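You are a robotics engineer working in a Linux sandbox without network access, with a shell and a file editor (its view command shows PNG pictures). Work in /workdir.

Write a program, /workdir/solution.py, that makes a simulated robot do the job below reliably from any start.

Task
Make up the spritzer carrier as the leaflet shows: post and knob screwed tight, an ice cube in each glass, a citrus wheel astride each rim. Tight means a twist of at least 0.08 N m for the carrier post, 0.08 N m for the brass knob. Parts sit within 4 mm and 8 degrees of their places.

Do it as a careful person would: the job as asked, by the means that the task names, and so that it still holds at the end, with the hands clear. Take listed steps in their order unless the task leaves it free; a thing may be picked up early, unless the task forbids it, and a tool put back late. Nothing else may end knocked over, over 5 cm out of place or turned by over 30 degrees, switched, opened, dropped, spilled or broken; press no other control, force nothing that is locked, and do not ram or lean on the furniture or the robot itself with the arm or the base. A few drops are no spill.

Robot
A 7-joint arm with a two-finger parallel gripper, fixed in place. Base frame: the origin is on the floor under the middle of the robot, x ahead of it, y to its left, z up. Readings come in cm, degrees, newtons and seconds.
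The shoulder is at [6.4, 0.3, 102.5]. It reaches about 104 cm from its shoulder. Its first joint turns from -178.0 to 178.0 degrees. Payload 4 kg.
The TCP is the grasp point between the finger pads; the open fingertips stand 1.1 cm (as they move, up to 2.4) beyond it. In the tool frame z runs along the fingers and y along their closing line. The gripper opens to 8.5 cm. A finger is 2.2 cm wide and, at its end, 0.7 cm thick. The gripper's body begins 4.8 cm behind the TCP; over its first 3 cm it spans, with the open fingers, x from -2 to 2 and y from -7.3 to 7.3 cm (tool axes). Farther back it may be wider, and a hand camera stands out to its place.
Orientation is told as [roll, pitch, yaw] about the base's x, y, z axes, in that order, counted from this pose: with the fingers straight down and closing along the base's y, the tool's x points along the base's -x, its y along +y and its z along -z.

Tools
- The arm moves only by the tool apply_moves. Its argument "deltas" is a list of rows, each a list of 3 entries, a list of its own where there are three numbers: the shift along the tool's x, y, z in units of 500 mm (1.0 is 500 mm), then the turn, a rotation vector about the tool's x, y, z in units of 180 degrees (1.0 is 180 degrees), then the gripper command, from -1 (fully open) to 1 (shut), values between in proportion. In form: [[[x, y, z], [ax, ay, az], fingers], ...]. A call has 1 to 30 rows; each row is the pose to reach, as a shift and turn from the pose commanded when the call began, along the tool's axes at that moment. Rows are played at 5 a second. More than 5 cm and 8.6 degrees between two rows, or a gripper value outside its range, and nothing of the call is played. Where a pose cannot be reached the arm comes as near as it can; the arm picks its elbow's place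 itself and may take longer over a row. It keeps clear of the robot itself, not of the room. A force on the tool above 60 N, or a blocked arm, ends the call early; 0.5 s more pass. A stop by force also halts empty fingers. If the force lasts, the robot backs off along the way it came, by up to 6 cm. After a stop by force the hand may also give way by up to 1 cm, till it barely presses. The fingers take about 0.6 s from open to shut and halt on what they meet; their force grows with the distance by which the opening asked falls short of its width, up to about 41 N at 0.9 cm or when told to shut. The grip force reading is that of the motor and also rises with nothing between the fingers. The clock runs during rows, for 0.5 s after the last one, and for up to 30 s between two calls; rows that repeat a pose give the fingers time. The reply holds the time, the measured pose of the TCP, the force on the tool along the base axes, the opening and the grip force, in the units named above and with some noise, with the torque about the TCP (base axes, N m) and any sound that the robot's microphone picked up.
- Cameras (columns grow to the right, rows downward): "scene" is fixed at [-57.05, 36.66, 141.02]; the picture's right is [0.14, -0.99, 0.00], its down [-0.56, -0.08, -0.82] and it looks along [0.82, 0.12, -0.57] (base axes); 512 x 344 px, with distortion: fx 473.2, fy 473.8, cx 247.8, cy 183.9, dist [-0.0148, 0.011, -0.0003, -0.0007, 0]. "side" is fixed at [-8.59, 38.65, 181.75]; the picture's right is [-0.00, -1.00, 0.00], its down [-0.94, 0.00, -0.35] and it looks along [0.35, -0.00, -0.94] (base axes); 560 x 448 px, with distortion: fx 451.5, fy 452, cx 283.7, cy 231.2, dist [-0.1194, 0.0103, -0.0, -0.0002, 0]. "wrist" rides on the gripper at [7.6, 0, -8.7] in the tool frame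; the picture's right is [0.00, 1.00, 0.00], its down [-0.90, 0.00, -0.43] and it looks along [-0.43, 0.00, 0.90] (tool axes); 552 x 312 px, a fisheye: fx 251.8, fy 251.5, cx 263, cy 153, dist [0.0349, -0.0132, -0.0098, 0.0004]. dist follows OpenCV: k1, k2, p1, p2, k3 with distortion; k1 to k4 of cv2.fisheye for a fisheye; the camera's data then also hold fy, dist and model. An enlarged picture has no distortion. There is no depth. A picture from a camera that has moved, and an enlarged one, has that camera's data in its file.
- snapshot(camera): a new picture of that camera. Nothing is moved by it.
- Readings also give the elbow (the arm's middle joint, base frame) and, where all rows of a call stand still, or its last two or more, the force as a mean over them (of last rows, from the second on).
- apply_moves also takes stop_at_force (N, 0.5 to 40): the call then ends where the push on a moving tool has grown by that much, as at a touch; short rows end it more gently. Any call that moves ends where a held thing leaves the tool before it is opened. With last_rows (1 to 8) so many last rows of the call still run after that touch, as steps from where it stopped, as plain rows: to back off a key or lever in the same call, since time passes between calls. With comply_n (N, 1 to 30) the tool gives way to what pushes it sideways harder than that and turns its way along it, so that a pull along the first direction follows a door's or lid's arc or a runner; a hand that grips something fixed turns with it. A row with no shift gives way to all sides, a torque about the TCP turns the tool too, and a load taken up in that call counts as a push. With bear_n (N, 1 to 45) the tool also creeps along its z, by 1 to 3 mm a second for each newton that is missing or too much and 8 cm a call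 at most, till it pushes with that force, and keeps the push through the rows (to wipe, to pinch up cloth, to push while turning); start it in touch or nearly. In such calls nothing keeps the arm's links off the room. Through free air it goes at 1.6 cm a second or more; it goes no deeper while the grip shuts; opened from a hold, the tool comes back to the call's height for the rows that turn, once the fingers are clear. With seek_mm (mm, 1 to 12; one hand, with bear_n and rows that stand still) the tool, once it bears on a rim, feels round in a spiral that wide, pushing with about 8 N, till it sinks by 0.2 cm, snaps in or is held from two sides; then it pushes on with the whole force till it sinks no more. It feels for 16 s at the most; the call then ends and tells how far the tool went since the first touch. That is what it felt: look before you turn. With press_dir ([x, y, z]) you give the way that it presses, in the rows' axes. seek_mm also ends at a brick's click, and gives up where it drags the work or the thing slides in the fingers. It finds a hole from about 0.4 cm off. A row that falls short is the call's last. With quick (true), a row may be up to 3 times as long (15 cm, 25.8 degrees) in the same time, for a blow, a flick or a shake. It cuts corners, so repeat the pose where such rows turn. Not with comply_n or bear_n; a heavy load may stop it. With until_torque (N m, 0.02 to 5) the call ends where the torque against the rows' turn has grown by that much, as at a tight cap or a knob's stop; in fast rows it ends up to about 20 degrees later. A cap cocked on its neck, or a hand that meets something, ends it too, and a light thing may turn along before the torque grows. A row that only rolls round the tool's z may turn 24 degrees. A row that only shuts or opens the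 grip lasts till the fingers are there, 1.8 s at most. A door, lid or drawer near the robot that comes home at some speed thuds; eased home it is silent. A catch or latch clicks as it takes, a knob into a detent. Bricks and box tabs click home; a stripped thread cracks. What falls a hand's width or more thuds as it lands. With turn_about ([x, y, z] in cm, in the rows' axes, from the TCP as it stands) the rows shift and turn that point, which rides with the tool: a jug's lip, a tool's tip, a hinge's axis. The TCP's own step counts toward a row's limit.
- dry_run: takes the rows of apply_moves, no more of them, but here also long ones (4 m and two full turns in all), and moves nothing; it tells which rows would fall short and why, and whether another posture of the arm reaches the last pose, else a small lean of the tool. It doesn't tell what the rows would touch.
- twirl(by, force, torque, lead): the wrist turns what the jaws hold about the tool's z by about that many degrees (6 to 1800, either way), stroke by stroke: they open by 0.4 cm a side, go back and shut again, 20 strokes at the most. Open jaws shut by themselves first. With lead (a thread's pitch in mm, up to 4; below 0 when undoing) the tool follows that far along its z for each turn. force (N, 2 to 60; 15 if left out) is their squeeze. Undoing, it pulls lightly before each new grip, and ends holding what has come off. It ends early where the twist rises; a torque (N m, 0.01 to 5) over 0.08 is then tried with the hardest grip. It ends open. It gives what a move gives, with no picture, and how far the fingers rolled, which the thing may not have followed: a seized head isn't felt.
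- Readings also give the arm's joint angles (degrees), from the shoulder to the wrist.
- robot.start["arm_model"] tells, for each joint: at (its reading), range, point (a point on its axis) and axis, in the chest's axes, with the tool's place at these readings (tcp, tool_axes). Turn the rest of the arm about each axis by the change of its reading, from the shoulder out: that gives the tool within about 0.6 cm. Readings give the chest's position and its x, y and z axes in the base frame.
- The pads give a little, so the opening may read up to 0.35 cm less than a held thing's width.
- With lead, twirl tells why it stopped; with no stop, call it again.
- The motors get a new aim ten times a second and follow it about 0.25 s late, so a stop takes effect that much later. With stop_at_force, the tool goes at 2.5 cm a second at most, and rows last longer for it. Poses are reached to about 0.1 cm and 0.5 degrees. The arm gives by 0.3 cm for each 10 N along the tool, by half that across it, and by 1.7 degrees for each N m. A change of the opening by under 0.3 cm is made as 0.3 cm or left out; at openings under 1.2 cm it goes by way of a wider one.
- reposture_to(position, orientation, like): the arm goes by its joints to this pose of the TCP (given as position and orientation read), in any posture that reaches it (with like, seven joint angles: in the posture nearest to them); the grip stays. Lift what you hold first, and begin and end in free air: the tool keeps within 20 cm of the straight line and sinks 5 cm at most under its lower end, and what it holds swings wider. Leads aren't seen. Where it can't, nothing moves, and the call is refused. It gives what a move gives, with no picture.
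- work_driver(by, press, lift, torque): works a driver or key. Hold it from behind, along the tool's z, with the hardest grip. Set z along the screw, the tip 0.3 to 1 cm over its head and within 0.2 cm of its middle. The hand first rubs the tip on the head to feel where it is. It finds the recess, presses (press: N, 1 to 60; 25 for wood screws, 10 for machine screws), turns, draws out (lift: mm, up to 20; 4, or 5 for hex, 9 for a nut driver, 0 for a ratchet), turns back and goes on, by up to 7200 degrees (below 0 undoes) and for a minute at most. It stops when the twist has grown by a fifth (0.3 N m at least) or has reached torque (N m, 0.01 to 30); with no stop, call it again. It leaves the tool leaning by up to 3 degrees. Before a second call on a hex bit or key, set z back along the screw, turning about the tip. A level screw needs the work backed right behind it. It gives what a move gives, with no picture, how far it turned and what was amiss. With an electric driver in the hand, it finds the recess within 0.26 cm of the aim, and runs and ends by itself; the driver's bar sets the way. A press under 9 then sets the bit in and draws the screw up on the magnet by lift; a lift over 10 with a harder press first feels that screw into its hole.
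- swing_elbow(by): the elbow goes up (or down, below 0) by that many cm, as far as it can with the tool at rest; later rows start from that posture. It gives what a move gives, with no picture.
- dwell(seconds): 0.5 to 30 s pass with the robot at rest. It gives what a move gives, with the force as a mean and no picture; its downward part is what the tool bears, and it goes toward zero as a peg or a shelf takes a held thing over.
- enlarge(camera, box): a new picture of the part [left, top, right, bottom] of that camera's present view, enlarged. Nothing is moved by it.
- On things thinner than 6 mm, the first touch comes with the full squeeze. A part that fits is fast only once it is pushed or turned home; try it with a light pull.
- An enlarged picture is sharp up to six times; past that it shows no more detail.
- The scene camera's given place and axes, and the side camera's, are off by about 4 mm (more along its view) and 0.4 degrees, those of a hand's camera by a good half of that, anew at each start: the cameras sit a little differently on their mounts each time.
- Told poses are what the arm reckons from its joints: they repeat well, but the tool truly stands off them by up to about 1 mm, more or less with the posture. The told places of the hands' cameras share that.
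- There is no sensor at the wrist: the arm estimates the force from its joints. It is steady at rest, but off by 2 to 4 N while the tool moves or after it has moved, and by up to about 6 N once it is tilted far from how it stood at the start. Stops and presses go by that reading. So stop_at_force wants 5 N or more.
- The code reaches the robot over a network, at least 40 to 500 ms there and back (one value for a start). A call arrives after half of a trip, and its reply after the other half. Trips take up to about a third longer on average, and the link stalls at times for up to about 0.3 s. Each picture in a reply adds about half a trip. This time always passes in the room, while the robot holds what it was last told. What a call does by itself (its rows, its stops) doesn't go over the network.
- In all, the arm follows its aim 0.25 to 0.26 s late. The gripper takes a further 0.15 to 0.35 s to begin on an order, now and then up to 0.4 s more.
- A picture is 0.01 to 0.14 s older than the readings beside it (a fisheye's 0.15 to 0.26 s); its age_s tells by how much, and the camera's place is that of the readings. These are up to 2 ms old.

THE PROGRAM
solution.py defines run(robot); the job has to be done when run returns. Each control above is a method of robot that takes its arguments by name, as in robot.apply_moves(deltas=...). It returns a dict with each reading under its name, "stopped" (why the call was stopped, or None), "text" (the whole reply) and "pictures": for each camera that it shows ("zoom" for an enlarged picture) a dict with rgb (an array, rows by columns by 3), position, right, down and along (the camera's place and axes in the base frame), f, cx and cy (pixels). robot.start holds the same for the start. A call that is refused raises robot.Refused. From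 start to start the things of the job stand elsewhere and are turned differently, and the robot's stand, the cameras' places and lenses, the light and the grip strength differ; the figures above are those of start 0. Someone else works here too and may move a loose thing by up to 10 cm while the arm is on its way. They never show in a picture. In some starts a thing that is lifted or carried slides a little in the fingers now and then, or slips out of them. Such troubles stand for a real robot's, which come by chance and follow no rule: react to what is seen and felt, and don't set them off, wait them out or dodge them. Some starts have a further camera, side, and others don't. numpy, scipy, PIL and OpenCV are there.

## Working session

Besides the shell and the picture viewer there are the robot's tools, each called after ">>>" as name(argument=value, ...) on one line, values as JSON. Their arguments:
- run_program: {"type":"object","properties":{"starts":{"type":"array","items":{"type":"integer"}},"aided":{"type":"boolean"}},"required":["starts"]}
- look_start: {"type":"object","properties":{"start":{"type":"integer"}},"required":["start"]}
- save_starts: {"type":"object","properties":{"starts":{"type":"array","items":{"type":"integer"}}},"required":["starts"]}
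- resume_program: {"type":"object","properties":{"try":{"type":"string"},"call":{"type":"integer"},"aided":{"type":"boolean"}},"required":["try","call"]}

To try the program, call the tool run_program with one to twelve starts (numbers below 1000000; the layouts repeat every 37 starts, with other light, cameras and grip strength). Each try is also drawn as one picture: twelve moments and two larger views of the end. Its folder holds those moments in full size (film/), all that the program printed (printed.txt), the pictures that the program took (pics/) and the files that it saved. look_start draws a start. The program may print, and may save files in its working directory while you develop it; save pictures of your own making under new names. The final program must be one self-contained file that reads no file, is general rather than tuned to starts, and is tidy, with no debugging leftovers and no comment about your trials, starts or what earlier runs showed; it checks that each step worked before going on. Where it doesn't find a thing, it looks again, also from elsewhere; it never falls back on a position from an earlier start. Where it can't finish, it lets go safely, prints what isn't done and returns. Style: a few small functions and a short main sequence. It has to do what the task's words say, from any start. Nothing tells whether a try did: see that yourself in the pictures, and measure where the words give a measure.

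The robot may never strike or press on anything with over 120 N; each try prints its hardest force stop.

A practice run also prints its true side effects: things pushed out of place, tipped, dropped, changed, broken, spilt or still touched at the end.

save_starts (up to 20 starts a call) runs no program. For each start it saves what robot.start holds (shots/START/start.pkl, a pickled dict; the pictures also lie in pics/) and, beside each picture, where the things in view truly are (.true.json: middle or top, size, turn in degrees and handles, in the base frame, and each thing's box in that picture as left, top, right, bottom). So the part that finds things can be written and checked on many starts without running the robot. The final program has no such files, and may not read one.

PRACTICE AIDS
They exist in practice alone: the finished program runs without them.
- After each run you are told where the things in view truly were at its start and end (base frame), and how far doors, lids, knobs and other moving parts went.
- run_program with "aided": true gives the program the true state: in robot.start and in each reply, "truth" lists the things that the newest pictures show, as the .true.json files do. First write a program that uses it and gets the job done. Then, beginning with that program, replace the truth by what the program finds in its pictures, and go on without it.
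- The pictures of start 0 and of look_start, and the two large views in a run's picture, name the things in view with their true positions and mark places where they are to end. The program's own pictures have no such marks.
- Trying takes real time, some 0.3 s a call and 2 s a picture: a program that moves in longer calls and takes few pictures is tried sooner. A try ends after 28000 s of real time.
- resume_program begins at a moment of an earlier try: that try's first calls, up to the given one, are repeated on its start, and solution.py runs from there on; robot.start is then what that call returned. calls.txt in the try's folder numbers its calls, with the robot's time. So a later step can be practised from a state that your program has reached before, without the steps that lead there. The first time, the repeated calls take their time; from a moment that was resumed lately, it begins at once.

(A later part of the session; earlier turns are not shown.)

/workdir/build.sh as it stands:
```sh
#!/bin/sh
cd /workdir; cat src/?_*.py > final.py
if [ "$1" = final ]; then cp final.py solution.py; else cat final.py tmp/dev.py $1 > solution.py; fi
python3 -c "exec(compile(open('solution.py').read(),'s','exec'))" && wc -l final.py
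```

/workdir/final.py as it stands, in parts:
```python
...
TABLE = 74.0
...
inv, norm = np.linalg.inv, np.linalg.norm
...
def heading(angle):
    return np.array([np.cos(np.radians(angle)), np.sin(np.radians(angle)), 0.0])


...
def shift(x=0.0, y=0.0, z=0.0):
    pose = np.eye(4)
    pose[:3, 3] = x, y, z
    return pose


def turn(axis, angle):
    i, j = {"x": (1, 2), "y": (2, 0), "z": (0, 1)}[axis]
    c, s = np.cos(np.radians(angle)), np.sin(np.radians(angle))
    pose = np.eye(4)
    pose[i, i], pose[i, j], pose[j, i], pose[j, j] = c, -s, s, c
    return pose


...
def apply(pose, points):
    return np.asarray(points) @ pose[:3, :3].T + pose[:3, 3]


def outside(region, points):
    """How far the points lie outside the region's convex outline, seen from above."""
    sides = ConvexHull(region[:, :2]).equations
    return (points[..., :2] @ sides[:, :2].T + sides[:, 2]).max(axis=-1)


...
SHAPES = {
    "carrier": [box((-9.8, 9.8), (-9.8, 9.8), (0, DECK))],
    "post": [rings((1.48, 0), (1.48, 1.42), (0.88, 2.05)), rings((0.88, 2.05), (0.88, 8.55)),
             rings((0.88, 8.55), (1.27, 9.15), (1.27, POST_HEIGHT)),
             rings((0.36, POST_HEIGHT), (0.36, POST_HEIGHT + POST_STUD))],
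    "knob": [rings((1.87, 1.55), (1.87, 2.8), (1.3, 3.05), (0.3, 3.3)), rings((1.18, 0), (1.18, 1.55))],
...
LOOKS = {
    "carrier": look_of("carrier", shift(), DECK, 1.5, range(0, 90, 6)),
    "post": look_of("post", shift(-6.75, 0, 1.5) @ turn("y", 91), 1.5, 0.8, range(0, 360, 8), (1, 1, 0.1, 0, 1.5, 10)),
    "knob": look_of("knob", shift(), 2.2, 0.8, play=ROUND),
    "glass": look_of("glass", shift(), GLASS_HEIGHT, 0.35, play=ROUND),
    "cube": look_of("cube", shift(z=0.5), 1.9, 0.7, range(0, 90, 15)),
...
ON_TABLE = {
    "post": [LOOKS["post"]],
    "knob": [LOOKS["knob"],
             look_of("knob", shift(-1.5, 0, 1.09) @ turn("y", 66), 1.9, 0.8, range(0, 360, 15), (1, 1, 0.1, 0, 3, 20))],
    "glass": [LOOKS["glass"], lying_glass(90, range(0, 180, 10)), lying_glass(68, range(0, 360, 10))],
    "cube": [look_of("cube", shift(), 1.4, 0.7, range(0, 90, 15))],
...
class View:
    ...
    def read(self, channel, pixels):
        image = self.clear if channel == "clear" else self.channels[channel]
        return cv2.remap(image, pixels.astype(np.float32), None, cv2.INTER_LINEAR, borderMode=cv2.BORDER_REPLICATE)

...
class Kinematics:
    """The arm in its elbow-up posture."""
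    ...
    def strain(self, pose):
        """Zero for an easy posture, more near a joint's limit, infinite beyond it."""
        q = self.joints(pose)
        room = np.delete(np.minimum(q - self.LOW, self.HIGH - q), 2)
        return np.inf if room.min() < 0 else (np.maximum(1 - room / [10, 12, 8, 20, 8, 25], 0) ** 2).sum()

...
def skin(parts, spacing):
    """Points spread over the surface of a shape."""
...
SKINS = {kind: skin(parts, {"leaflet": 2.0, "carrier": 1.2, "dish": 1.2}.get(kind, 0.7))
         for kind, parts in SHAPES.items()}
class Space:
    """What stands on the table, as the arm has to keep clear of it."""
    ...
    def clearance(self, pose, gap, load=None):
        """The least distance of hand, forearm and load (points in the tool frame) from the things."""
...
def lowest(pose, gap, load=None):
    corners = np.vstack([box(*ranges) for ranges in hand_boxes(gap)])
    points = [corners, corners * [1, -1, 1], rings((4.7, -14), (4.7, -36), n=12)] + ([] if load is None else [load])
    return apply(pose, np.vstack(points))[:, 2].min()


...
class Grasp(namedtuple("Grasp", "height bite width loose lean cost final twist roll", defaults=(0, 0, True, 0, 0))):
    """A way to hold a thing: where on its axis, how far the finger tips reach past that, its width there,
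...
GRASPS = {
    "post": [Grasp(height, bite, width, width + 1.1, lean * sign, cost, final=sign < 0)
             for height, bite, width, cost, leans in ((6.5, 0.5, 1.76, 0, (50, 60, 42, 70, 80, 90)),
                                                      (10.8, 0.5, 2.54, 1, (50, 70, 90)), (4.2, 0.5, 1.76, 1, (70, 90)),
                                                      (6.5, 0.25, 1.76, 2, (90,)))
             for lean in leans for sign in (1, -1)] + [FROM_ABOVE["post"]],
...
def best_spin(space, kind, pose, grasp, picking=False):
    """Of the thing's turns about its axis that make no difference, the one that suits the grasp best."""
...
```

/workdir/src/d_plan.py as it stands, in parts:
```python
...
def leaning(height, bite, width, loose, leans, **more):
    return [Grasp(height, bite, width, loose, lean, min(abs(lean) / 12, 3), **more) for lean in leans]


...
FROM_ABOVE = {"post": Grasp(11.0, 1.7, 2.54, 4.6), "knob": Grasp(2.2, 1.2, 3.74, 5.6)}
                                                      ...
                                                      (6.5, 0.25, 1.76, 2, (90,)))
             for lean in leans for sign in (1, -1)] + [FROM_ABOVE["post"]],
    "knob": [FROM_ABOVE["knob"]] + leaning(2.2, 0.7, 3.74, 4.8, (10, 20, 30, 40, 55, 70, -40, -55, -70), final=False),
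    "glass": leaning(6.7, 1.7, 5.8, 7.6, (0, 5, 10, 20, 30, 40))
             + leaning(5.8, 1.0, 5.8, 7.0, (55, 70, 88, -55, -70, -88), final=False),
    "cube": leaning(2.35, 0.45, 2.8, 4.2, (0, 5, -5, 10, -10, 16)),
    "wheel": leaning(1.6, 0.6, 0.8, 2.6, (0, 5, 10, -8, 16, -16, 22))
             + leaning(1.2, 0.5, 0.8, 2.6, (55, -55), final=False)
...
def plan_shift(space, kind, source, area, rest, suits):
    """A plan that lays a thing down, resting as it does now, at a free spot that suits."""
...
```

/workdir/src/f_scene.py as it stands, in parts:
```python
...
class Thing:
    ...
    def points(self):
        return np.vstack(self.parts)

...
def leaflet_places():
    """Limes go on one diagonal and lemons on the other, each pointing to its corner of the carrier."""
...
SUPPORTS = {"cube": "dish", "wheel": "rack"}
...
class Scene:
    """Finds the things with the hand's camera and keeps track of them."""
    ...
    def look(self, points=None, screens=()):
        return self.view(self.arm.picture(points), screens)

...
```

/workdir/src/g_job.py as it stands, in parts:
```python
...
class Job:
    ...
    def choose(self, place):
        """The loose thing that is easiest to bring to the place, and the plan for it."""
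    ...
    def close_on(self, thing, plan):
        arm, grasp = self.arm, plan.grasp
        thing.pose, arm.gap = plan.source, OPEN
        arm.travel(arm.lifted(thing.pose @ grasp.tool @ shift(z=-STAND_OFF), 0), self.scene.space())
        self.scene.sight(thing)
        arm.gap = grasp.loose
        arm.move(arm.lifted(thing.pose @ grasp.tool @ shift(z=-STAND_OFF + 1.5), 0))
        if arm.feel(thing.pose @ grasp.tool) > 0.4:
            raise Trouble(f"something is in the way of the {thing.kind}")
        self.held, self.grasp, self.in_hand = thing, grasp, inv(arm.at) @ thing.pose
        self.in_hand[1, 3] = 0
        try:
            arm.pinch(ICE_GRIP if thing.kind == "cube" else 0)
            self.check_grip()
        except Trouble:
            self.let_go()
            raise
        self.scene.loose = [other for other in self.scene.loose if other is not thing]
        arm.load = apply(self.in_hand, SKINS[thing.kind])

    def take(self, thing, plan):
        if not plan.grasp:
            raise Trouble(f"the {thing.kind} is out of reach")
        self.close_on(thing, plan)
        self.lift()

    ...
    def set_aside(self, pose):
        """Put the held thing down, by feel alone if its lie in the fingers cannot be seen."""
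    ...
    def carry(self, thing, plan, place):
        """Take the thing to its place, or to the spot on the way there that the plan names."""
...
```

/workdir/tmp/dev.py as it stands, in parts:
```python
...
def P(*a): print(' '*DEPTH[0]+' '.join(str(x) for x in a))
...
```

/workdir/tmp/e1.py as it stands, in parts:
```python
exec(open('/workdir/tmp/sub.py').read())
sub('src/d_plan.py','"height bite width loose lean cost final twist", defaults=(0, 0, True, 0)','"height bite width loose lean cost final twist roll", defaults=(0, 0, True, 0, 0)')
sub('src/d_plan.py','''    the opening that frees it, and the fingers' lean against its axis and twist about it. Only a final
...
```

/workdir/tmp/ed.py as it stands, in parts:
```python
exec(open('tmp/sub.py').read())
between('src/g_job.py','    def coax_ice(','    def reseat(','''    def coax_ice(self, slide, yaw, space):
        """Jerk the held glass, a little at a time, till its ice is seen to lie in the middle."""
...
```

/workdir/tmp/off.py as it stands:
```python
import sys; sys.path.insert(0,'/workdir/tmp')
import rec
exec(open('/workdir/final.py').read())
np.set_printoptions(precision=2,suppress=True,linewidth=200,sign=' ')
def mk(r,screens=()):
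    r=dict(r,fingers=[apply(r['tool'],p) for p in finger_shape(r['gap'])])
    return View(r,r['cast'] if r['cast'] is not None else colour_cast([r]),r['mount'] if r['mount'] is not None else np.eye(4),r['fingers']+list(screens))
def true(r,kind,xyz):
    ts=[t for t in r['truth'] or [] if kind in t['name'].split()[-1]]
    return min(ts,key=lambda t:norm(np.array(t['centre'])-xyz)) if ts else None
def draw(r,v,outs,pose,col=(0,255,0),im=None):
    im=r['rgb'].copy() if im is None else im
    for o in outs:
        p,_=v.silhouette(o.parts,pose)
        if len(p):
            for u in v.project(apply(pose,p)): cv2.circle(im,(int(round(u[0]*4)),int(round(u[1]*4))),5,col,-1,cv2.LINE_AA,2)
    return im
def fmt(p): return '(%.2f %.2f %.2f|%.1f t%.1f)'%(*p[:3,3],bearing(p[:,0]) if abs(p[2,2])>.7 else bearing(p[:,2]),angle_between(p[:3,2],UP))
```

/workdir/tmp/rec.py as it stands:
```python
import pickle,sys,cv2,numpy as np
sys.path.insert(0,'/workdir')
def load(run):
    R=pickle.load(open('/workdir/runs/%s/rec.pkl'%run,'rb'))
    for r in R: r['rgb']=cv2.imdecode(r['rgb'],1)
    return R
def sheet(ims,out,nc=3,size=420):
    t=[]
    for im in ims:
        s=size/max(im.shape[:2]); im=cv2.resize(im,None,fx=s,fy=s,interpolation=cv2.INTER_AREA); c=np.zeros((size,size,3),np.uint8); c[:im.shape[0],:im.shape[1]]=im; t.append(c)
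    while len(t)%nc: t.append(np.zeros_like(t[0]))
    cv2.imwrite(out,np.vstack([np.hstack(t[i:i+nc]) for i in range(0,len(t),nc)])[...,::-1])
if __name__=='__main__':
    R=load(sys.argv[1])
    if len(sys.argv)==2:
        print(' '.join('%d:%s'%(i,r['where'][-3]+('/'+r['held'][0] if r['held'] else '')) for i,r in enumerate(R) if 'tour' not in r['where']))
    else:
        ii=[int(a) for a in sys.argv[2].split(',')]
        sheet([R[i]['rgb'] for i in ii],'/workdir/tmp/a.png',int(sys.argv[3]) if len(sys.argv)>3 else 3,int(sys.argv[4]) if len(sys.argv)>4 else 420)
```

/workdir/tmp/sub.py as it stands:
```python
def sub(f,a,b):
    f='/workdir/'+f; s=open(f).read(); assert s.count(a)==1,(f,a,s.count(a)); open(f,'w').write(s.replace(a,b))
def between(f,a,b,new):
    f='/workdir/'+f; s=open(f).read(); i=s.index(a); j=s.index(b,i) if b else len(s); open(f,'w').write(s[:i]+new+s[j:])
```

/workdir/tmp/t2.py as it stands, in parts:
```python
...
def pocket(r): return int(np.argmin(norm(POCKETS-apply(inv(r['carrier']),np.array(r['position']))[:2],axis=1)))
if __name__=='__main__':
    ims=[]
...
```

```bash
cd /workdir && ls shots | head -60 | tr '\n' ' '; cat > tmp/sc.py <<'EOF'
# rebuild a scene from a log's survey line
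exec(open('/workdir/tmp/off.py').read())
import re,pickle,time
def arm_for(start=0):
    return Kinematics(pickle.load(open('/workdir/shots/%d/start.pkl'%start,'rb')))
def scene_from(line):
    things=[]
    for k,x,y,z,yaw,t in re.findall(r'(\w+) ?\((-?[\d.]+) (-?[\d.]+) (-?[\d.]+)\|(-?[\d.]+) t([\d.]+)\)',line):
        x,y,z,yaw,t=map(float,(x,y,z,yaw,t)); k={'lime':'wheel','lemon':'wheel'}.get(k,k)
        pose=shift(x,y,z)@turn('z',yaw)@turn('y',t)
        th=Thing(k,pose,LOOKS[k]); things.append(th)
        if k in SUPPORTS: things.append(Thing(SUPPORTS[k],pose))
    return things
def survey_lines(run): return [l for l in open('/workdir/runs/%s/log.txt'%run) if l.startswith('-> survey')]
EOF
cat > tmp/q.py <<'EOF'
exec(open('/workdir/tmp/sc.py').read())
arm=arm_for(0); print(arm.shoulder)
T=scene_from(survey_lines('079_start189')[1])
post=[t for t in T if t.kind=='post'][0]
others=[t for t in T if t is not post]
sp=Space(arm,others)
for h,b,w in ((0.7,0.5,2.96),(3.2,.5,1.76),(4.2,.5,1.76),(5.3,.5,1.76),(6.5,.5,1.76),(7.5,.5,1.76),(10.2,.5,2.54),(10.8,.5,2.54),(11.5,.5,2.54)):
  for lean in (90,70,-70):
    g=Grasp(h,b,w,w+1.1,lean)
    best=[]
    for spin in range(0,360,10):
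        tool=post.pose@turn('z',spin)@g.tool
        if abs(tool[2,1])<0.3 and tool[2,2]<0:
            cl={}
            for t in others:
                c=Space(arm,[t]).clearance(tool,g.loose)
                if c<0.25: cl[t.kind]=round(min(c,cl.get(t.kind,9)),2)
            best.append((spin,round(tool[2,1],2),round(lowest(tool,g.loose)-TABLE,2),round(arm.strain(tool),1),cl))
    print(h,lean,best)
EOF
python3 tmp/q.py
```

```text
0 1 10 101 11 12 13 138 14 15 16 17 175 18 19 2 20 21 212 22 23 24 249 25 26 27 28 286 29 3 30 31 32 33 34 35 36 4 5 6 7 8 9 [  6.    -0.01 102.47]
0.7 90 [(0, np.float64(-0.0), np.float64(1.12), inf, {}), (10, np.float64(-0.17), np.float64(0.65), inf, {}), (350, np.float64(0.17), np.float64(0.65), np.float64(0.8), {})]
0.7 70 [(0, np.float64(-0.0), np.float64(0.77), np.float64(1.1), {}), (10, np.float64(-0.17), np.float64(0.31), inf, {}), (350, np.float64(0.17), np.float64(0.31), np.float64(0.0), {'wheel': np.float64(0.25)})]
0.7 -70 [(170, np.float64(-0.17), np.float64(0.31), np.float64(0.0), {'wheel': np.float64(0.25)}), (180, np.float64(-0.0), np.float64(0.77), np.float64(0.5), {}), (190, np.float64(0.17), np.float64(0.31), inf, {})]
3.2 90 [(0, np.float64(-0.0), np.float64(1.02), inf, {'wheel': np.float64(-0.16)}), (10, np.float64(-0.17), np.float64(0.66), inf, {'wheel': np.float64(-0.05)}), (350, np.float64(0.17), np.float64(0.66), np.float64(0.7), {'wheel': np.float64(-0.46), 'rack': np.float64(0.13)})]
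3.2 70 [(0, np.float64(-0.0), np.float64(0.68), inf, {'wheel': np.float64(-0.68), 'rack': np.float64(0.17)}), (10, np.float64(-0.17), np.float64(0.32), inf, {'wheel': np.float64(-0.34)}), (350, np.float64(0.17), np.float64(0.32), np.float64(0.0), {'wheel': np.float64(-0.96), 'rack': np.float64(-0.12)})]
3.2 -70 [(170, np.float64(-0.17), np.float64(0.32), np.float64(0.0), {'wheel': np.float64(-0.96), 'rack': np.float64(-0.12)}), (180, np.float64(-0.0), np.float64(0.68), inf, {'wheel': np.float64(-0.68), 'rack': np.float64(0.17)}), (190, np.float64(0.17), np.float64(0.32), inf, {'wheel': np.float64(-0.34)})]
4.2 90 [(0, np.float64(-0.0), np.float64(1.01), inf, {'wheel': np.float64(-0.48)}), (10, np.float64(-0.17), np.float64(0.65), inf, {'wheel': np.float64(-0.61)}), (350, np.float64(0.17), np.float64(0.65), np.float64(0.7), {'wheel': np.float64(-0.63), 'rack': np.float64(0.12)})]
4.2 70 [(0, np.float64(-0.0), np.float64(0.66), inf, {'wheel': np.float64(-0.68), 'rack': np.float64(0.11)}), (10, np.float64(-0.17), np.float64(0.31), inf, {'wheel': np.float64(-0.48)}), (350, np.float64(0.17), np.float64(0.31), np.float64(0.0), {'wheel': np.float64(-0.96), 'rack': np.float64(-0.07)})]
4.2 -70 [(170, np.float64(-0.17), np.float64(0.31), np.float64(0.0), {'wheel': np.float64(-0.96), 'rack': np.float64(-0.07)}), (180, np.float64(-0.0), np.float64(0.66), inf, {'wheel': np.float64(-0.68), 'rack': np.float64(0.11)}), (190, np.float64(0.17), np.float64(0.31), inf, {'wheel': np.float64(-0.48)})]
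5.3 90 [(0, np.float64(-0.0), np.float64(0.99), inf, {'wheel': np.float64(-0.6), 'rack': np.float64(0.22)}), (10, np.float64(-0.17), np.float64(0.63), inf, {'wheel': np.float64(-0.29), 'rack': np.float64(0.25)}), (350, np.float64(0.17), np.float64(0.63), np.float64(0.6), {'wheel': np.float64(-0.96), 'rack': np.float64(0.03)})]
5.3 70 [(0, np.float64(-0.0), np.float64(0.65), inf, {'wheel': np.float64(-0.61), 'rack': np.float64(-0.32)}), (10, np.float64(-0.17), np.float64(0.29), inf, {'wheel': np.float64(-0.09), 'rack': np.float64(-0.24)}), (350, np.float64(0.17), np.float64(0.29), np.float64(0.0), {'wheel': np.float64(-0.96), 'rack': np.float64(-0.53)})]
5.3 -70 [(170, np.float64(-0.17), np.float64(0.29), np.float64(0.0), {'wheel': np.float64(-0.96), 'rack': np.float64(-0.53)}), (180, np.float64(-0.0), np.float64(0.65), inf, {'wheel': np.float64(-0.61), 'rack': np.float64(-0.32)}), (190, np.float64(0.17), np.float64(0.29), inf, {'wheel': np.float64(-0.09), 'rack': np.float64(-0.24)})]
6.5 90 [(0, np.float64(-0.0), np.float64(0.98), inf, {'wheel': np.float64(-0.6), 'rack': np.float64(-0.46)}), (10, np.float64(-0.17), np.float64(0.61), inf, {'wheel': np.float64(-0.05), 'rack': np.float64(-0.58)}), (350, np.float64(0.17), np.float64(0.61), np.float64(0.6), {'wheel': np.float64(-0.96), 'rack': np.float64(-0.64)})]
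6.5 70 [(0, np.float64(-0.0), np.float64(0.63), inf, {'wheel': np.float64(-0.36), 'rack': np.float64(-0.46)}), (10, np.float64(-0.17), np.float64(0.27), inf, {'wheel': np.float64(0.22), 'rack': np.float64(-0.53)}), (350, np.float64(0.17), np.float64(0.27), np.float64(0.1), {'wheel': np.float64(-0.68), 'rack': np.float64(-0.26)})]
6.5 -70 [(170, np.float64(-0.17), np.float64(0.27), np.float64(0.1), {'wheel': np.float64(-0.68), 'rack': np.float64(-0.26)}), (180, np.float64(-0.0), np.float64(0.63), inf, {'wheel': np.float64(-0.36), 'rack': np.float64(-0.46)}), (190, np.float64(0.17), np.float64(0.27), inf, {'wheel': np.float64(0.22), 'rack': np.float64(-0.53)})]
7.5 90 [(0, np.float64(-0.0), np.float64(0.96), inf, {'wheel': np.float64(-0.52), 'rack': np.float64(-0.24)}), (10, np.float64(-0.17), np.float64(0.6), inf, {'wheel': np.float64(-0.05), 'rack': np.float64(-0.3)}), (350, np.float64(0.17), np.float64(0.6), np.float64(0.5), {'wheel': np.float64(-0.93), 'rack': np.float64(-0.26)})]
7.5 70 [(0, np.float64(-0.0), np.float64(0.62), inf, {'wheel': np.float64(0.1), 'rack': np.float64(-0.14)}), (10, np.float64(-0.17), np.float64(0.26), inf, {'rack': np.float64(-0.1)}), (350, np.float64(0.17), np.float64(0.26), np.float64(0.2), {'wheel': np.float64(-0.49), 'rack': np.float64(-0.26)})]
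7.5 -70 [(170, np.float64(-0.17), np.float64(0.26), np.float64(0.2), {'wheel': np.float64(-0.49), 'rack': np.float64(-0.26)}), (180, np.float64(-0.0), np.float64(0.62), inf, {'wheel': np.float64(0.1), 'rack': np.float64(-0.14)}), (190, np.float64(0.17), np.float64(0.26), inf, {'rack': np.float64(-0.1)})]
10.2 90 [(0, np.float64(-0.0), np.float64(0.96), inf, {'dish': np.float64(0.02)}), (10, np.float64(-0.17), np.float64(0.53), inf, {'dish': np.float64(0.18)}), (350, np.float64(0.17), np.float64(0.53), np.float64(0.4), {'dish': np.float64(0.02), 'wheel': np.float64(0.23), 'rack': np.float64(0.03)})]
10.2 70 [(0, np.float64(-0.0), np.float64(0.62), inf, {'dish': np.float64(0.01)}), (10, np.float64(-0.17), np.float64(0.19), inf, {'dish': np.float64(0.15)}), (350, np.float64(0.17), np.float64(0.19), np.float64(0.4), {'dish': np.float64(-0.13), 'rack': np.float64(0.06)})]
10.2 -70 [(170, np.float64(-0.17), np.float64(0.19), np.float64(0.4), {'dish': np.float64(-0.13), 'rack': np.float64(0.06)}), (180, np.float64(-0.0), np.float64(0.62), inf, {'dish': np.float64(0.01)}), (190, np.float64(0.17), np.float64(0.19), inf, {'dish': np.float64(0.15)})]
10.8 90 [(0, np.float64(-0.0), np.float64(0.96), inf, {'dish': np.float64(-0.13)}), (10, np.float64(-0.17), np.float64(0.53), inf, {'dish': np.float64(0.18)}), (350, np.float64(0.17), np.float64(0.53), np.float64(0.4), {'dish': np.float64(-0.13), 'rack': np.float64(0.03)})]
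10.8 70 [(0, np.float64(-0.0), np.float64(0.61), inf, {'dish': np.float64(-0.13)}), (10, np.float64(-0.17), np.float64(0.18), inf, {'dish': np.float64(-0.04)}), (350, np.float64(0.17), np.float64(0.18), np.float64(0.4), {'dish': np.float64(-0.13)})]
10.8 -70 [(170, np.float64(-0.17), np.float64(0.18), np.float64(0.4), {'dish': np.float64(-0.13)}), (180, np.float64(-0.0), np.float64(0.61), inf, {'dish': np.float64(-0.13)}), (190, np.float64(0.17), np.float64(0.18), inf, {'dish': np.float64(-0.04)})]
11.5 90 [(0, np.float64(-0.0), np.float64(0.95), inf, {'dish': np.float64(-0.13)}), (10, np.float64(-0.17), np.float64(0.52), inf, {'dish': np.float64(0.17)}), (350, np.float64(0.17), np.float64(0.52), np.float64(0.4), {'dish': np.float64(-0.13), 'rack': np.float64(0.16)})]
11.5 70 [(0, np.float64(-0.0), np.float64(0.6), inf, {'dish': np.float64(-0.13)}), (10, np.float64(-0.17), np.float64(0.17), inf, {'dish': np.float64(-0.0)}), (350, np.float64(0.17), np.float64(0.17), np.float64(0.5), {'dish': np.float64(-0.13)})]
11.5 -70 [(170, np.float64(-0.17), np.float64(0.17), np.float64(0.5), {'dish': np.float64(-0.13)}), (180, np.float64(-0.0), np.float64(0.6), inf, {'dish': np.float64(-0.13)}), (190, np.float64(0.17), np.float64(0.17), inf, {'dish': np.float64(-0.0)})]
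```

```bash
cd /workdir && cat > tmp/mc.py <<'EOF'
# Monte Carlo: how often has a fallen thing no grasp?
exec(open('/workdir/tmp/sc.py').read())
import glob,os
arm=arm_for(0)
RUNS=[os.path.basename(p) for p in sorted(glob.glob('/workdir/runs/079_*')+glob.glob('/workdir/runs/072_*'))]
def stage(T,kind,rng):
    car=[t for t in T if t.kind=='carrier'][0]; order=['post','knob','glass','cube','wheel']; i=order.index(kind)
    area=np.vstack([car.points,[t for t in T if t.kind=='leaflet'][0].points[:4]]+[t.middle for t in T if t.kind in order])
    n=rng.integers(0,4) if i>=2 else 0
    out=[t for t in T if t.kind not in order[:i+1]]+[t for t in T if t.kind==kind][n+1:]
    pl=leaflet_places()
    out+=[Thing(p.kind,car.pose@p.offset) for p in pl if p.kind in order[:i]]+[Thing(p.kind,car.pose@p.offset) for p in pl if p.kind==kind][:n]
    src=[t for t in T if t.kind==kind][n]
    return out,area,car,src
def sample(kind,look,rng):
    while True:
        T=scene_from(survey_lines(RUNS[rng.integers(len(RUNS))])[0])
        others,area,car,src=stage(T,kind,rng)
        sp=Space(arm,others); own=skin(SHAPES[kind],0.3)
        def free(p):
            pts=apply(p,own)
            return sp.tree.query(pts,distance_upper_bound=1)[0].min()>0.33 and abs(apply(inv(car.pose),pts)[:,:2]).max(axis=1).min()>9.8
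        s=rng.uniform(0.1,0.9); xy=(src.middle*s+car.middle*(1-s))[:2]+rng.normal(size=2)*7
        if outside(area,np.r_[xy,0])>3: continue
        p=shift(*xy,TABLE)@turn('z',rng.uniform(0,360))@look.rest
        if not free(p): continue
        if rng.random()<0.6:
            d=heading(rng.uniform(0,360))*0.15
            for k in range(50):
                if not free(shift(*d)@p): break
                p=shift(*d)@p
        return sp,p,others,area,car
if __name__=='__main__':
    kind,li,N=sys.argv[1],int(sys.argv[2]),int(sys.argv[3]); rng=np.random.default_rng(1); bad=[]; t0=time.time()
    for i in range(N):
        sp,p,others,area,car=sample(kind,ON_TABLE[kind][li],rng)
        if not any(best_spin(sp,kind,p,g,True)[0]<np.inf for g in GRASPS[kind]):
            bad.append(([(t.kind,t.pose) for t in others],p))
    pickle.dump(bad,open('/workdir/tmp/bad_%s%d.pkl'%(kind,li),'wb'))
    print(kind,li,len(bad),'of',N,'%.0f s'%(time.time()-t0))
EOF
export OMP_NUM_THREADS=1 OPENBLAS_NUM_THREADS=1; (python3 tmp/mc.py post 0 300; python3 tmp/mc.py knob 0 300; python3 tmp/mc.py knob 1 300;python3 tmp/mc.py cube 0 300) & (python3 tmp/mc.py glass 0 200; python3 tmp/mc.py glass 1 200; python3 tmp/mc.py wheel 1 200); wait
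```

```text
glass 0 12 of 200 48 s
glass 1 16 of 200 43 s
wheel 1 20 of 200 32 s
post 0 64 of 300 125 s
knob 0 24 of 300 74 s
knob 1 81 of 300 44 s
cube 0 6 of 300 29 s
```

```bash
cd /workdir && cat > tmp/mc2.py <<'EOF'
exec(open('/workdir/tmp/sc.py').read())
arm=arm_for(0)
def feas(sp,kind,p,gs): return any(best_spin(sp,kind,p,g,True)[0]<np.inf for g in gs)
def hard(name):
    kind=name[:-1]; out=[]; why=Counter()
    for things,p in pickle.load(open('/workdir/tmp/bad_%s.pkl'%name,'rb')):
        T=[Thing(k,q) for k,q in things]
        fixed=[t for t in T if not(t.kind in('glass','knob','post') and t.pose[2,3]<TABLE+(1.6 if t.kind=='post' else .1))]
        sp=Space(arm,fixed)
        if not feas(sp,kind,p,GRASPS[kind]):
            pts=apply(p,SKINS[kind]); d={}
            for t in fixed: d[t.kind]=min(d.get(t.kind,99),Space(arm,[t]).tree.query(pts)[0].min())
            k=min(d,key=d.get); why[k if d[k]<3 else 'far']+=1
            out.append((sp,p,k,d[k],norm((p[:3,3]-arm.shoulder)[:2])))
    return out,why
if __name__=='__main__':
  for name in sys.argv[1:]:
    out,why=hard(name); print(name,len(out),dict(why),' '.join('%s%.1f@%.0f'%(k[0],d,r) for _,_,k,d,r in out)); pickle.dump([(sp.points,p,k) for sp,p,k,_,_ in out],open('/workdir/tmp/hard_%s.pkl'%name,'wb'))
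EOF
export OMP_NUM_THREADS=1 OPENBLAS_NUM_THREADS=1; python3 tmp/mc2.py post0 cube0 glass0 & python3 tmp/mc2.py knob0 knob1 glass1 wheel1; wait
```

```text
post0 9 {'leaflet': 3, 'carrier': 5, 'far': 1} l0.4@70 c0.4@59 c0.5@64 l1.4@85 c0.6@51 l2.5@74 l5.2@70 c0.4@48 c0.7@66
cube0 6 {'carrier': 6} c0.5@45 c0.6@65 c0.4@38 c0.5@50 c0.4@57 c0.5@50
glass0 1 {'leaflet': 1} l0.3@83
knob0 0 {} 
knob1 40 {'leaflet': 6, 'carrier': 31, 'far': 3} l0.4@76 c0.4@43 c0.4@43 c0.4@53 c0.3@44 c0.4@57 c0.5@52 c0.4@65 c0.5@47 c0.4@35 l1.6@73 l0.3@76 c0.5@55 l0.5@64 c0.6@54 c0.4@67 l3.5@81 c0.5@58 c0.4@63 c0.4@66 c0.5@50 c0.5@41 c0.4@67 c1.7@60 c0.3@54 c0.4@66 l6.4@81 c0.5@53 c0.4@47 c0.4@58 c0.4@62 l0.5@73 c0.9@57 l0.5@82 c0.5@73 c1.5@72 c0.5@57 c0.4@48 l14.2@83 c0.4@61
glass1 4 {'far': 2, 'leaflet': 2} l13.7@74 l0.4@75 l14.9@79 l1.3@81
wheel1 20 {'carrier': 6, 'dish': 1, 'rack': 6, 'far': 2, 'leaflet': 5} c0.4@56 c0.6@53 c2.5@33 c0.6@63 d0.4@45 r0.4@66 l3.0@83 r1.9@72 r0.8@74 r2.9@72 r0.3@76 l0.6@77 c8.2@29 l0.5@78 c0.4@58 l0.4@73 c0.4@50 l0.8@76 l0.4@78 r2.8@73
```

```bash
cd /workdir && cat > tmp/mc3.py <<'EOF'
exec(open('/workdir/tmp/sc.py').read())
arm=arm_for(0)
def spaces(name):
    out=[]
    for things,p in pickle.load(open('/workdir/tmp/bad_%s.pkl'%name,'rb')): out.append((Space(arm,[Thing(k,q) for k,q in things]),p,0))
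    for pts,p,k in pickle.load(open('/workdir/tmp/hard_%s.pkl'%name,'rb')):
        sp=Space(arm,[Thing('knob',shift())]); sp.points=pts; sp.tree=KDTree(pts); out.append((sp,p,1))
    return out
C={'post0':[Grasp(h,b,w,w+e,l) for h,w in((0.7,2.96),(3.2,1.76),(5.3,1.76),(7.5,1.76),(9.9,2.54),(11.6,2.54)) for b,e in((0.4,0.8),) for l in(90,70,-70,50,-50)],
 'knob1':[Grasp(h,b,3.3,4.2,l,0,False,0,90) for h in(1.65,) for b in(0.2,0.4) for l in(90,)]+[Grasp(2.2,b,3.74,4.4,l) for b in(0.4,) for l in(90,70,-70,50,-50)]+[Grasp(0.7,0.3,2.36,3.2,l) for l in(90,70,-70,50,-50)],
 'cube0':[Grasp(2.35,0.45,2.8,4.2,l) for l in(25,-25,35,-35,-16)]+[Grasp(2.35,0.45,2.8,3.5,l) for l in(0,16,-16,30,-30)],
 'wheel1':[Grasp(0,0.2,4.76,5.3,l,5,False,90,r) for l in(90,-90) for r in range(0,360,10)],
}
for name in sys.argv[1:]:
    S=spaces(name); kind=name[:-1]; hardm=np.array([s[2] for s in S],bool)
    M=np.array([[best_spin(sp,kind,p,g,True)[0]<np.inf for sp,p,_ in S] for g in C[name]])
    print(name,'all',(~hardm).sum(),'hard',hardm.sum(),'covered',M[:,~hardm].any(0).sum(),M[:,hardm].any(0).sum())
    left=np.ones(len(S),bool)
    for k in range(6):
        gain=(M&left)@np.where(hardm,3,1); i=gain.argmax()
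        if gain[i]==0: break
        print('  ',tuple(C[name][i]),(M[i]&left&~hardm).sum(),(M[i]&left&hardm).sum()); left&=~M[i]
EOF
export OMP_NUM_THREADS=1 OPENBLAS_NUM_THREADS=1; python3 tmp/mc3.py post0 & python3 tmp/mc3.py knob1 cube0 wheel1; wait
```

```text
post0 all 64 hard 9 covered 9 5
   (0.7, 0.4, 2.96, 3.76, 90, 0, True, 0, 0) 5 2
   (11.6, 0.4, 2.54, 3.34, 70, 0, True, 0, 0) 3 2
   (3.2, 0.4, 1.76, 2.56, 90, 0, True, 0, 0) 1 1
knob1 all 81 hard 40 covered 41 33
   (0.7, 0.3, 2.36, 3.2, 90, 0, True, 0, 0) 20 20
   (1.65, 0.2, 3.3, 4.2, 90, 0, False, 0, 90) 9 8
   (2.2, 0.4, 3.74, 4.4, -70, 0, True, 0, 0) 4 4
   (0.7, 0.3, 2.36, 3.2, 50, 0, True, 0, 0) 5 1
   (2.2, 0.4, 3.74, 4.4, 70, 0, True, 0, 0) 2 0
   (2.2, 0.4, 3.74, 4.4, 50, 0, True, 0, 0) 1 0
cube0 all 6 hard 6 covered 3 3
   (2.35, 0.45, 2.8, 3.5, 30, 0, True, 0, 0) 3 3
wheel1 all 20 hard 20 covered 1 1
   (0, 0.2, 4.76, 5.3, 90, 5, False, 90, 130) 1 1
```

```bash
cd /workdir && for s in 186 193 188; do echo == $s; grep -B9 -A2 "TROUBLE" runs/079_start$s/log.txt | grep -v "pic[0-9]" | cut -c1-210 | head -34; done; ls tmp/exp*; cat tmp/exp2.py
```

```text
== 186
fill ==== post (42.68 54.88 76.80|38.5 t0.0)
 close_on post (19.33 63.56 75.54|121.1 t91.1) cost 4.2 (6.5, 0.5, 1.76, 2.8600000000000003, 90, 0, False, 0, 0)
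  #24 apply_m 9  t 48.5 r32 [15.58, 66.93, 96.68] F [1.1, -0.8, 0.3] gap 8.51 0.1 q80,62,-11,18,10,100,36 
  #25 apply_m 6  t 50.3 r32 [15.91, 69.32, 86.28] F [-0.3, -0.1, 1.0] gap 8.51 0.0 q80,68,-11,22,10,89,36 
  -> sight 0.95 [ 15.68  69.62  75.35] 
  #27 apply_m 2  t 52.0 r34 [15.89, 69.28, 84.76] F [-0.5, 0.9, 0.5] gap 2.85 0.0 q80,69,-11,24,10,87,36 
  #28 apply_m 15 {'stop_at_force': 6} t 55.3 r35 [15.91, 69.24, 78.99] F [-1.4, -0.2, 0.0] gap 2.85 0.6 q79,71,-10,30,11,79,35 ['stopped in row 13: the force on the tool changed by as much as was asked; the com
  #29 apply_m 4 {'stop_at_force': 6} t 56.5 r35 [15.9, 69.28, 78.95] F [-0.4, 0.1, 1.1] gap 2.85 0.3 q79,71,-10,30,11,79,35 ['stopped in row 3: the force on the tool changed by as much as was asked; the command
  TROUBLE in close_on something is in the way of the post
Looking again: something is in the way of the post.
recover 
== 193
  -> sight 0.96 [ 20.12  38.97  75.38] 
  #27 apply_m 2  t 65.5 r50 [22.85, 37.23, 84.25] F [1.9, 1.2, -0.4] gap 2.89 0.0 q37,31,-18,114,-18,35,14 
  #28 apply_m 16 {'stop_at_force': 6} t 69.5 r51 [20.94, 38.96, 77.16] F [2.7, -0.3, -1.0] gap 2.89 0.1 q40,41,-19,116,-19,22,14 
  #29 apply_m 5  t 71.9 r52 [20.94, 38.98, 77.17] F [2.4, 0.8, -0.4] gap 1.77 29.7 q41,41,-18,116,-19,23,14 
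 #30 apply_m 7  t 74.3 r53 [20.95, 38.98, 81.44] F [0.6, 1.0, -1.7] gap 1.77 30.0 q41,35,-18,115,-19,30,11 
 set_aside 
  #31 apply_m 22  t 79.7 r56 [66.82, 28.69, 90.32] F [1.5, -1.0, -2.0] gap 1.77 29.8 q31,58,19,39,-15,83,-63 
  #32 apply_m 5  t 81.6 r57 [66.9, 28.83, 81.33] F [1.4, 0.4, -2.3] gap 1.77 29.4 q32,62,18,46,-16,71,-62 
  TROUBLE in measure_held the post has slid in the fingers
  #34 apply_m 14 {'stop_at_force': 6} t 86.0 r60 [66.93, 28.8, 77.3] F [2.0, 0.8, 0.5] gap 1.77 29.8 q31,65,18,48,-17,67,-62 
  #35 apply_m 5  t 88.3 r61 [66.93, 28.79, 77.19] F [2.2, 0.9, -0.7] gap 2.89 0.0 q31,65,18,48,-17,67,-61 
  #36 apply_m 7  t 90.6 r61 [66.86, 28.76, 86.13] F [1.3, 0.3, -1.1] gap 2.89 0.0 q31,59,18,43,-15,78,-62 
 close_on post (71.57 24.28 75.50|135.5 t91.0) cost 2.1 (6.5, 0.5, 1.76, 2.8600000000000003, -42, 0, True, 0, 0)
  #37 apply_m 14  t 95.6 r64 [61.07, 34.64, 97.02] F [0.0, -1.0, -1.4] gap 8.53 0.0 q69,58,43,55,13,73,-91 
  #38 swing_e  {'by': 30} t 97.6 r65 [61.08, 34.62, 97.02] F [0.8, -0.7, -1.0] gap 8.53 0.1 q60,54,20,54,33,77,-102 ['out of reach, approached as far as the arm can: row 1']
  #39 apply_m 7  t 99.9 r65 [61.03, 34.58, 82.51] F [1.8, -0.4, -0.2] gap 8.53 0.1 q61,65,19,60,34,66,-113 
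  TROUBLE in sight the post is no longer where it was
Looking again: the post is no longer where it was.
recover 
== 188
  -> sight 0.86 [ 25.3   65.37  76.04] 
  #58 apply_m 2  t 207.8 r114 [25.23, 65.29, 84.78] F [0.0, -0.6, -0.9] gap 5.59 0.2 q75,62,7,38,-7,79,-70 
  #59 apply_m 16 {'stop_at_force': 6} t 211.7 r115 [25.25, 65.37, 77.28] F [-1.1, 0.2, -0.8] gap 5.59 0.1 q75,66,7,43,-7,70,-70 
  #60 apply_m 5  t 214.1 r116 [25.24, 65.35, 77.18] F [-1.4, 0.3, -0.8] gap 3.76 38.7 q75,66,7,44,-7,69,-70 
 #61 apply_m 7  t 216.1 r117 [25.3, 65.39, 81.52] F [-0.1, 0.3, -2.2] gap 3.76 38.4 q75,64,7,41,-7,74,-70 
 put 
  line_up 
   #62 apply_m 24  t 217.4 r118 [25.39, 65.27, 87.73] F [-1.2, 0.4, -1.1] gap 1.63 2.4 q75,60,7,37,-6,82,-70 ['stopped in row 4: the held thing left the tool; the commanded pose is now the measured one']
   TROUBLE in line_up the thing has slipped from the fingers
Looking again: the thing has slipped from the fingers.
recover 
--
 close_on glass (15.68 53.78 74.00|0.0 t0.0) cost 0.5 (6.7, 1.7, 5.8, 7.6, 0, 0.0, True, 0, 0)
  #145 apply_m 8  t 546.3 r291 [15.7, 53.85, 96.46] F [-0.1, -1.4, -0.6] gap 8.52 0.1 q87,36,14,71,-8,73,-73 
  #146 apply_m 4  t 547.7 r291 [15.66, 53.77, 89.86] F [-0.3, -0.3, 0.0] gap 8.52 0.0 q87,39,13,78,-9,63,-72 
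  -> sight 0.93 [ 15.67  53.89  78.25] 
  #148 apply_m 2  t 549.0 r293 [15.68, 53.89, 88.4] F [0.2, -1.3, 0.2] gap 7.63 0.0 q87,40,13,78,-9,61,-72 
  #149 apply_m 15 {'stop_at_force': 6} t 552.6 r294 [15.62, 53.95, 80.92] F [0.2, -1.4, -0.4] gap 7.63 0.0 q86,46,11,83,-10,51,-71 
  #150 apply_m 5  t 555.2 r295 [15.62, 53.96, 80.95] F [0.1, -1.5, -0.5] gap 0.0 28.6 q86,46,12,83,-10,51,-71 
  #151 apply_m 5  t 557.7 r295 [15.62, 53.96, 80.95] F [0.2, -1.5, -0.4] gap 7.63 0.0 q86,46,11,83,-10,51,-71 
  TROUBLE in close_on the glass is not in the fingers
Looking again: the glass is not in the fingers.
recover 
tmp/exp.py
tmp/exp2.py
tmp/exp_shake.py
_fill=Job.fill; RNG=np.random.default_rng(1)
def fill(s,place):
    if place.kind=='wheel': place.done=True; place.kind='post'; return
    first=place.kind=='cube' and not hasattr(place,'upset')
    _fill(s,place)
    if first:
        place.upset=1; seat=s.scene.seat(place); glass=s.scene.target(seat)
        def tipping(d,tool):
            up=s.arm.lifted(tool,4.25); h=shift(*up[:3,3])@turn('z',d)
            return [s.arm.lifted(tool,x) for x in (0.5,1.5,3,4.25)]+[h@turn('y',t)@inv(h)@up for t in (7,14,19,19,19,19,19,12,5,0)]
        d0=bearing(s.arm.shoulder-glass[:3,3])+RNG.uniform(-120,120)*(sum(hasattr(p,'upset') for p in s.scene.places)>1)
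        place.done=False
        m=s.handle_glass(glass,GRASPS['glass'][:4],[partial(tipping,d0+a) for a in (0,40,-40,90,-90)])
        spin=turn('z',bearing((inv(glass)@s.held.pose)[:,0]))
        s.arm.follow(m(s.arm.aim)); s.put(seat,spin); place.done=False; s.check(place)
        if not place.done: _fill(s,place)
        if all(p.done for p in s.scene.places if p.kind=='cube'): s.scene.places=[p for p in s.scene.places if p.kind!='wheel']
Job.fill=fill
```

```bash
cd /workdir && grep -A60 "TROUBLE" runs/079_start186/log.txt | grep -A7 "close_on post" | grep -v "pic[0-9]" | cut -c1-250 | head -9; grep "adopt\|-> survey" runs/079_start193/log.txt | cut -c1-170; python3 tmp/rec.py 079_start193 11,12,13 3 400
```

```text
 close_on post (15.59 68.17 75.65|125.8 t91.1) cost 4.4 (6.5, 0.5, 1.76, 2.8600000000000003, 90, 0, False, 0, 0)
  #66 apply_m 11  t 110.4 r79 [10.11, 70.54, 97.43] F [0.4, 0.0, 0.1] gap 8.51 0.0 q89,61,-8,18,16,95,34 
  #67 apply_m 6  t 112.3 r80 [10.14, 72.49, 86.28] F [0.7, 0.3, 0.7] gap 8.51 0.1 q88,66,-8,28,16,80,32 
  -> sight 0.97 [ 11.43  73.98  75.4 ] 
  #69 apply_m 2  t 114.0 r81 [10.38, 72.71, 84.59] F [0.4, 1.1, -0.5] gap 2.85 0.1 q88,67,-8,30,16,77,32 
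  #70 apply_m 15 {'stop_at_force': 6} t 117.6 r82 [11.51, 73.41, 77.27] F [0.4, 1.0, 0.1] gap 2.85 0.0 q87,72,-8,31,16,71,32 
  #71 apply_m 5  t 119.6 r83 [11.48, 73.4, 77.28] F [0.5, 1.3, 0.4] gap 1.79 29.7 q87,72,-8,31,16,71,31 
-> survey mount [ 0.11  0.05  0.03 -0.1   0.07  0.08] carrier (42.31 36.81 74.00|123.4 t0.0) post(24.58 44.50 75.56|-129.0 t91.4) cube(49.51 14.18 74.50|49.5 t0.0) cube(4
  -> adopt post [ 64.41  31.26  75.42] (69.44 26.37 75.59|135.8 t91.4) 
-> survey mount [ 0.11  0.05  0.03 -0.1   0.07  0.08] carrier (42.28 36.81 74.00|123.4 t0.0) cube(49.49 14.19 74.50|48.5 t0.0) cube(45.39 9.82 74.50|40.2 t0.0) cube(53.85
```

View /workdir/tmp/a.png

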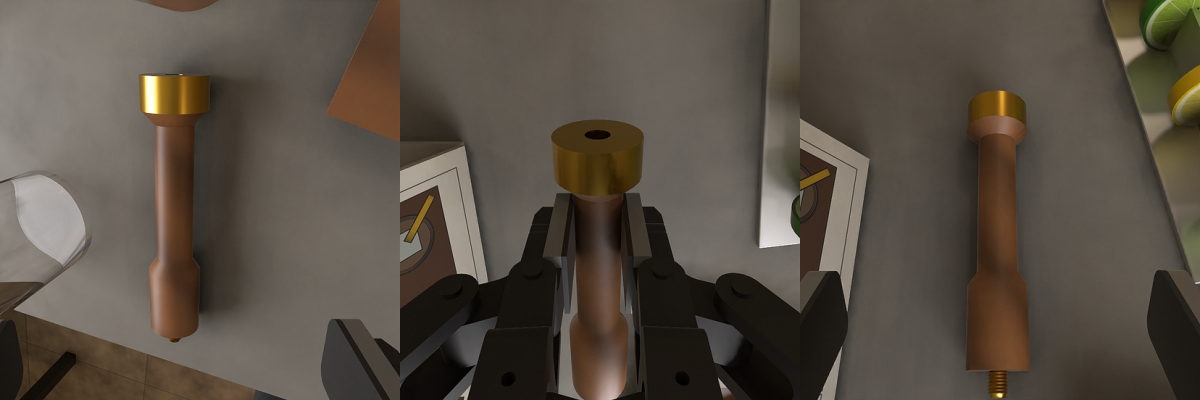

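```bash
cd /workdir && cat > tmp/e.py <<'EOF'
exec(open('tmp/sub.py').read())
sub('src/d_plan.py','''             for lean in leans for sign in (1, -1)] + [FROM_ABOVE["post"]],
    "knob": [FROM_ABOVE["knob"]] + leaning(2.2, 0.7, 3.74, 4.8, (10, 20, 30, 40, 55, 70, -40, -55, -70), final=False),
''','''             for lean in leans for sign in (1, -1)] + [FROM_ABOVE["post"]]
            + [Grasp(height, 0.4, width, width + 0.8, lean, 5, False)
               for height, width in ((0.7, 2.96), (3.2, 1.76), (11.6, 2.54)) for lean in (90, 70, -70)],
    "knob": [FROM_ABOVE["knob"]] + leaning(2.2, 0.7, 3.74, 4.8, (10, 20, 30, 40, 55, 70, -40, -55, -70), final=False)
            + [Grasp(0.3, 0.3, 2.36, 3.2, 90, 5, False), Grasp(1.65, 0.3, 3.3, 4.2, 90, 6, False, roll=90)],
''')
sub('src/g_job.py','self.in_hand[1, 3] = 0\n','self.in_hand[1, 3] = inv(grasp.tool)[1, 3]\n')
EOF
python3 tmp/e.py && cat > tmp/q.py <<'EOF'
exec(open('/workdir/tmp/sc.py').read())
for k,gs in GRASPS.items(): print(k,len(gs),sorted({round(inv(g.tool)[1,3],2) for g in gs}))
EOF
./build.sh && python3 tmp/q.py
cat > tmp/exp3.py <<'EOF'
# experiment: lay the knob on its side against the carrier, then go on; ends after the knob
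_fill3=Job.fill; ST={}
def fill(s,place):
    sc=s.scene
    if place.kind=='post': place.done=place.filled=True; return
    if place.kind=='glass': sc.places=[]; return
    if not ST:
        ST['a']=1; rng=np.random.default_rng(int(sc.carrier.pose[0,3]*100))
        knob=[t for t in sc.loose if t.kind=='knob'][0]; space=sc.space(lambda o:o is knob)
        rest=ON_TABLE['knob'][1].rest
        plan=plan_shift(space,'knob',knob.pose,sc.area,rest,lambda p:True)
        s.take(knob,plan); s.set_aside(plan.target)
        g=GRASPS['knob']; GRASPS['knob']=g[:1]+[g[-1 if rng.random()<.5 else -2]]
        ST['g']=g; knob.look=ON_TABLE['knob'][1]
        space=sc.space(lambda o:o is knob)
        plan=plan_shift(space,'knob',knob.pose,sc.area,rest,lambda p:norm(p[:3,3]-knob.pose[:3,3])>5)
        GRASPS['knob']=g
        P('SPECIAL',plan.grasp)
        s.carry(knob,plan,place)
        s.carry(*s.choose(place),place)
    sc.places=[]
Job.fill=fill
Scene.inspect=lambda s,p:None
EOF
```

```text
1549 final.py
post 34 [np.float64(-0.0)]
knob 12 [np.float64(-0.0), np.float64(1.65)]
glass 12 [np.float64(-0.0)]
cube 6 [np.float64(-0.0)]
wheel 51 [np.float64(-0.0)]
```

>>> run_program(starts=[189])

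```text
start 189: the program ran to its end; ended at 1120 s after 386 calls; force stops 0; side effects: none; picture: runs/080_start189/film.png
truly, at the start (base frame, cm): spritzer carrier middle [44.5, 37.1, 76.0], turned -76.0 degrees; spritzer glass middle [18.2, 38.9, 78.2], turned -149.0 degrees; berry ice cube middle [50.6, 8.5, 75.9], turned -63.0 degrees; lime wheel middle [61.3, 19.8, 76.9], turned 56.0 degrees; spritzer glass middle [21.6, 28.0, 78.2], turned 118.0 degrees; berry ice cube middle [53.8, 3.5, 75.9], turned -59.0 degrees; lemon wheel middle [65.6, 16.9, 76.9], turned 56.0 degrees; spritzer glass middle [14.1, 48.9, 78.2], turned -38.0 degrees; berry ice cube middle [55.6, 11.8, 75.9], turned -55.0 degrees; lime wheel middle [70.0, 14.0, 76.9], turned 56.0 degrees; spritzer glass middle [26.8, 51.8, 78.2], turned -44.0 degrees; berry ice cube middle [58.9, 6.8, 75.9], turned -51.0 degrees; lemon wheel middle [74.3, 11.2, 76.9], turned 56.0 degrees; carrier post middle [31.7, 22.1, 75.4], turned 146.0 degrees; brass knob middle [44.3, 69.6, 75.6], turned 14.0 degrees; ice dish middle [54.7, 7.7, 74.6], turned -57.0 degrees
truly, at the end (base frame, cm): spritzer carrier middle [44.4, 37.1, 76.0], turned -83.0 degrees; spritzer glass middle [38.4, 41.9, 79.4], turned -97.0 degrees; berry ice cube middle [38.4, 41.9, 77.5], turned -176.0 degrees; lime wheel middle [52.5, 30.7, 83.0], turned -39.0 degrees; spritzer glass middle [39.7, 31.2, 79.4], turned 148.0 degrees; berry ice cube middle [50.5, 32.4, 77.5], turned 97.0 degrees; lemon wheel middle [50.7, 45.2, 83.0], turned 52.0 degrees; spritzer glass middle [49.0, 43.1, 79.4], turned -5.0 degrees; berry ice cube middle [39.6, 31.2, 77.5], turned -84.0 degrees; lime wheel middle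 [36.3, 43.5, 83.0], turned -38.0 degrees; spritzer glass middle [50.4, 32.4, 79.4], turned 54.0 degrees; berry ice cube middle [49.2, 43.1, 77.5], turned -81.0 degrees; lemon wheel middle [38.0, 29.0, 83.0], turned -128.0 degrees; carrier post middle [44.4, 37.1, 83.6], turned 106.0 degrees; brass knob middle [44.4, 37.1, 91.0], turned 80.0 degrees; leaflet middle [66.1, 51.9, 87.3], turned -47.0 degrees
14 done 544 s  ['glass:line_up the thing has slipped from the fingers', 'centre_ice', 'turn_ice'] c 0.12/-2 c 0.12/-1 c 0.08/0 c 0.05/4 w 0.10/-0 w 0.07/0 w 0.07/-0 w 0.11/0
```

```bash
cd /workdir && cat > tmp/exp3.py <<'EOF'
# experiment: last-resort grasps on post and knob
def fill(s,place):
    sc=s.scene; kind=place.kind; sc.begun.add(kind)
    if kind=='glass': sc.places=[]; return
    thing=[t for t in sc.loose if t.kind==kind][0]; g=GRASPS[kind]; look=ON_TABLE[kind][-1]
    def shift_it(grasps):
        GRASPS[kind]=grasps
        plan=plan_shift(sc.space(lambda o:o is thing),kind,thing.pose,sc.area,look.rest,lambda p:norm(p[:3,3]-thing.pose[:3,3])>3)
        GRASPS[kind]=g
        P('SPECIAL',plan.grasp)
        if plan.grasp: s.carry(thing,plan,place)
    if not hasattr(place,'x'):
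        place.x=1
        if kind=='post':
            for k in (0,1,2): shift_it(g[-9+3*k:][:3])
        else:
            shift_it(g[:-2]); shift_it(g[-1:]); shift_it(g[-2:-1])
    s.carry(*s.choose(place),place); place.done=True
Job.fill=fill
Scene.inspect=lambda s,p:None
EOF
./build.sh tmp/exp3.py
```

```text
1549 final.py
```

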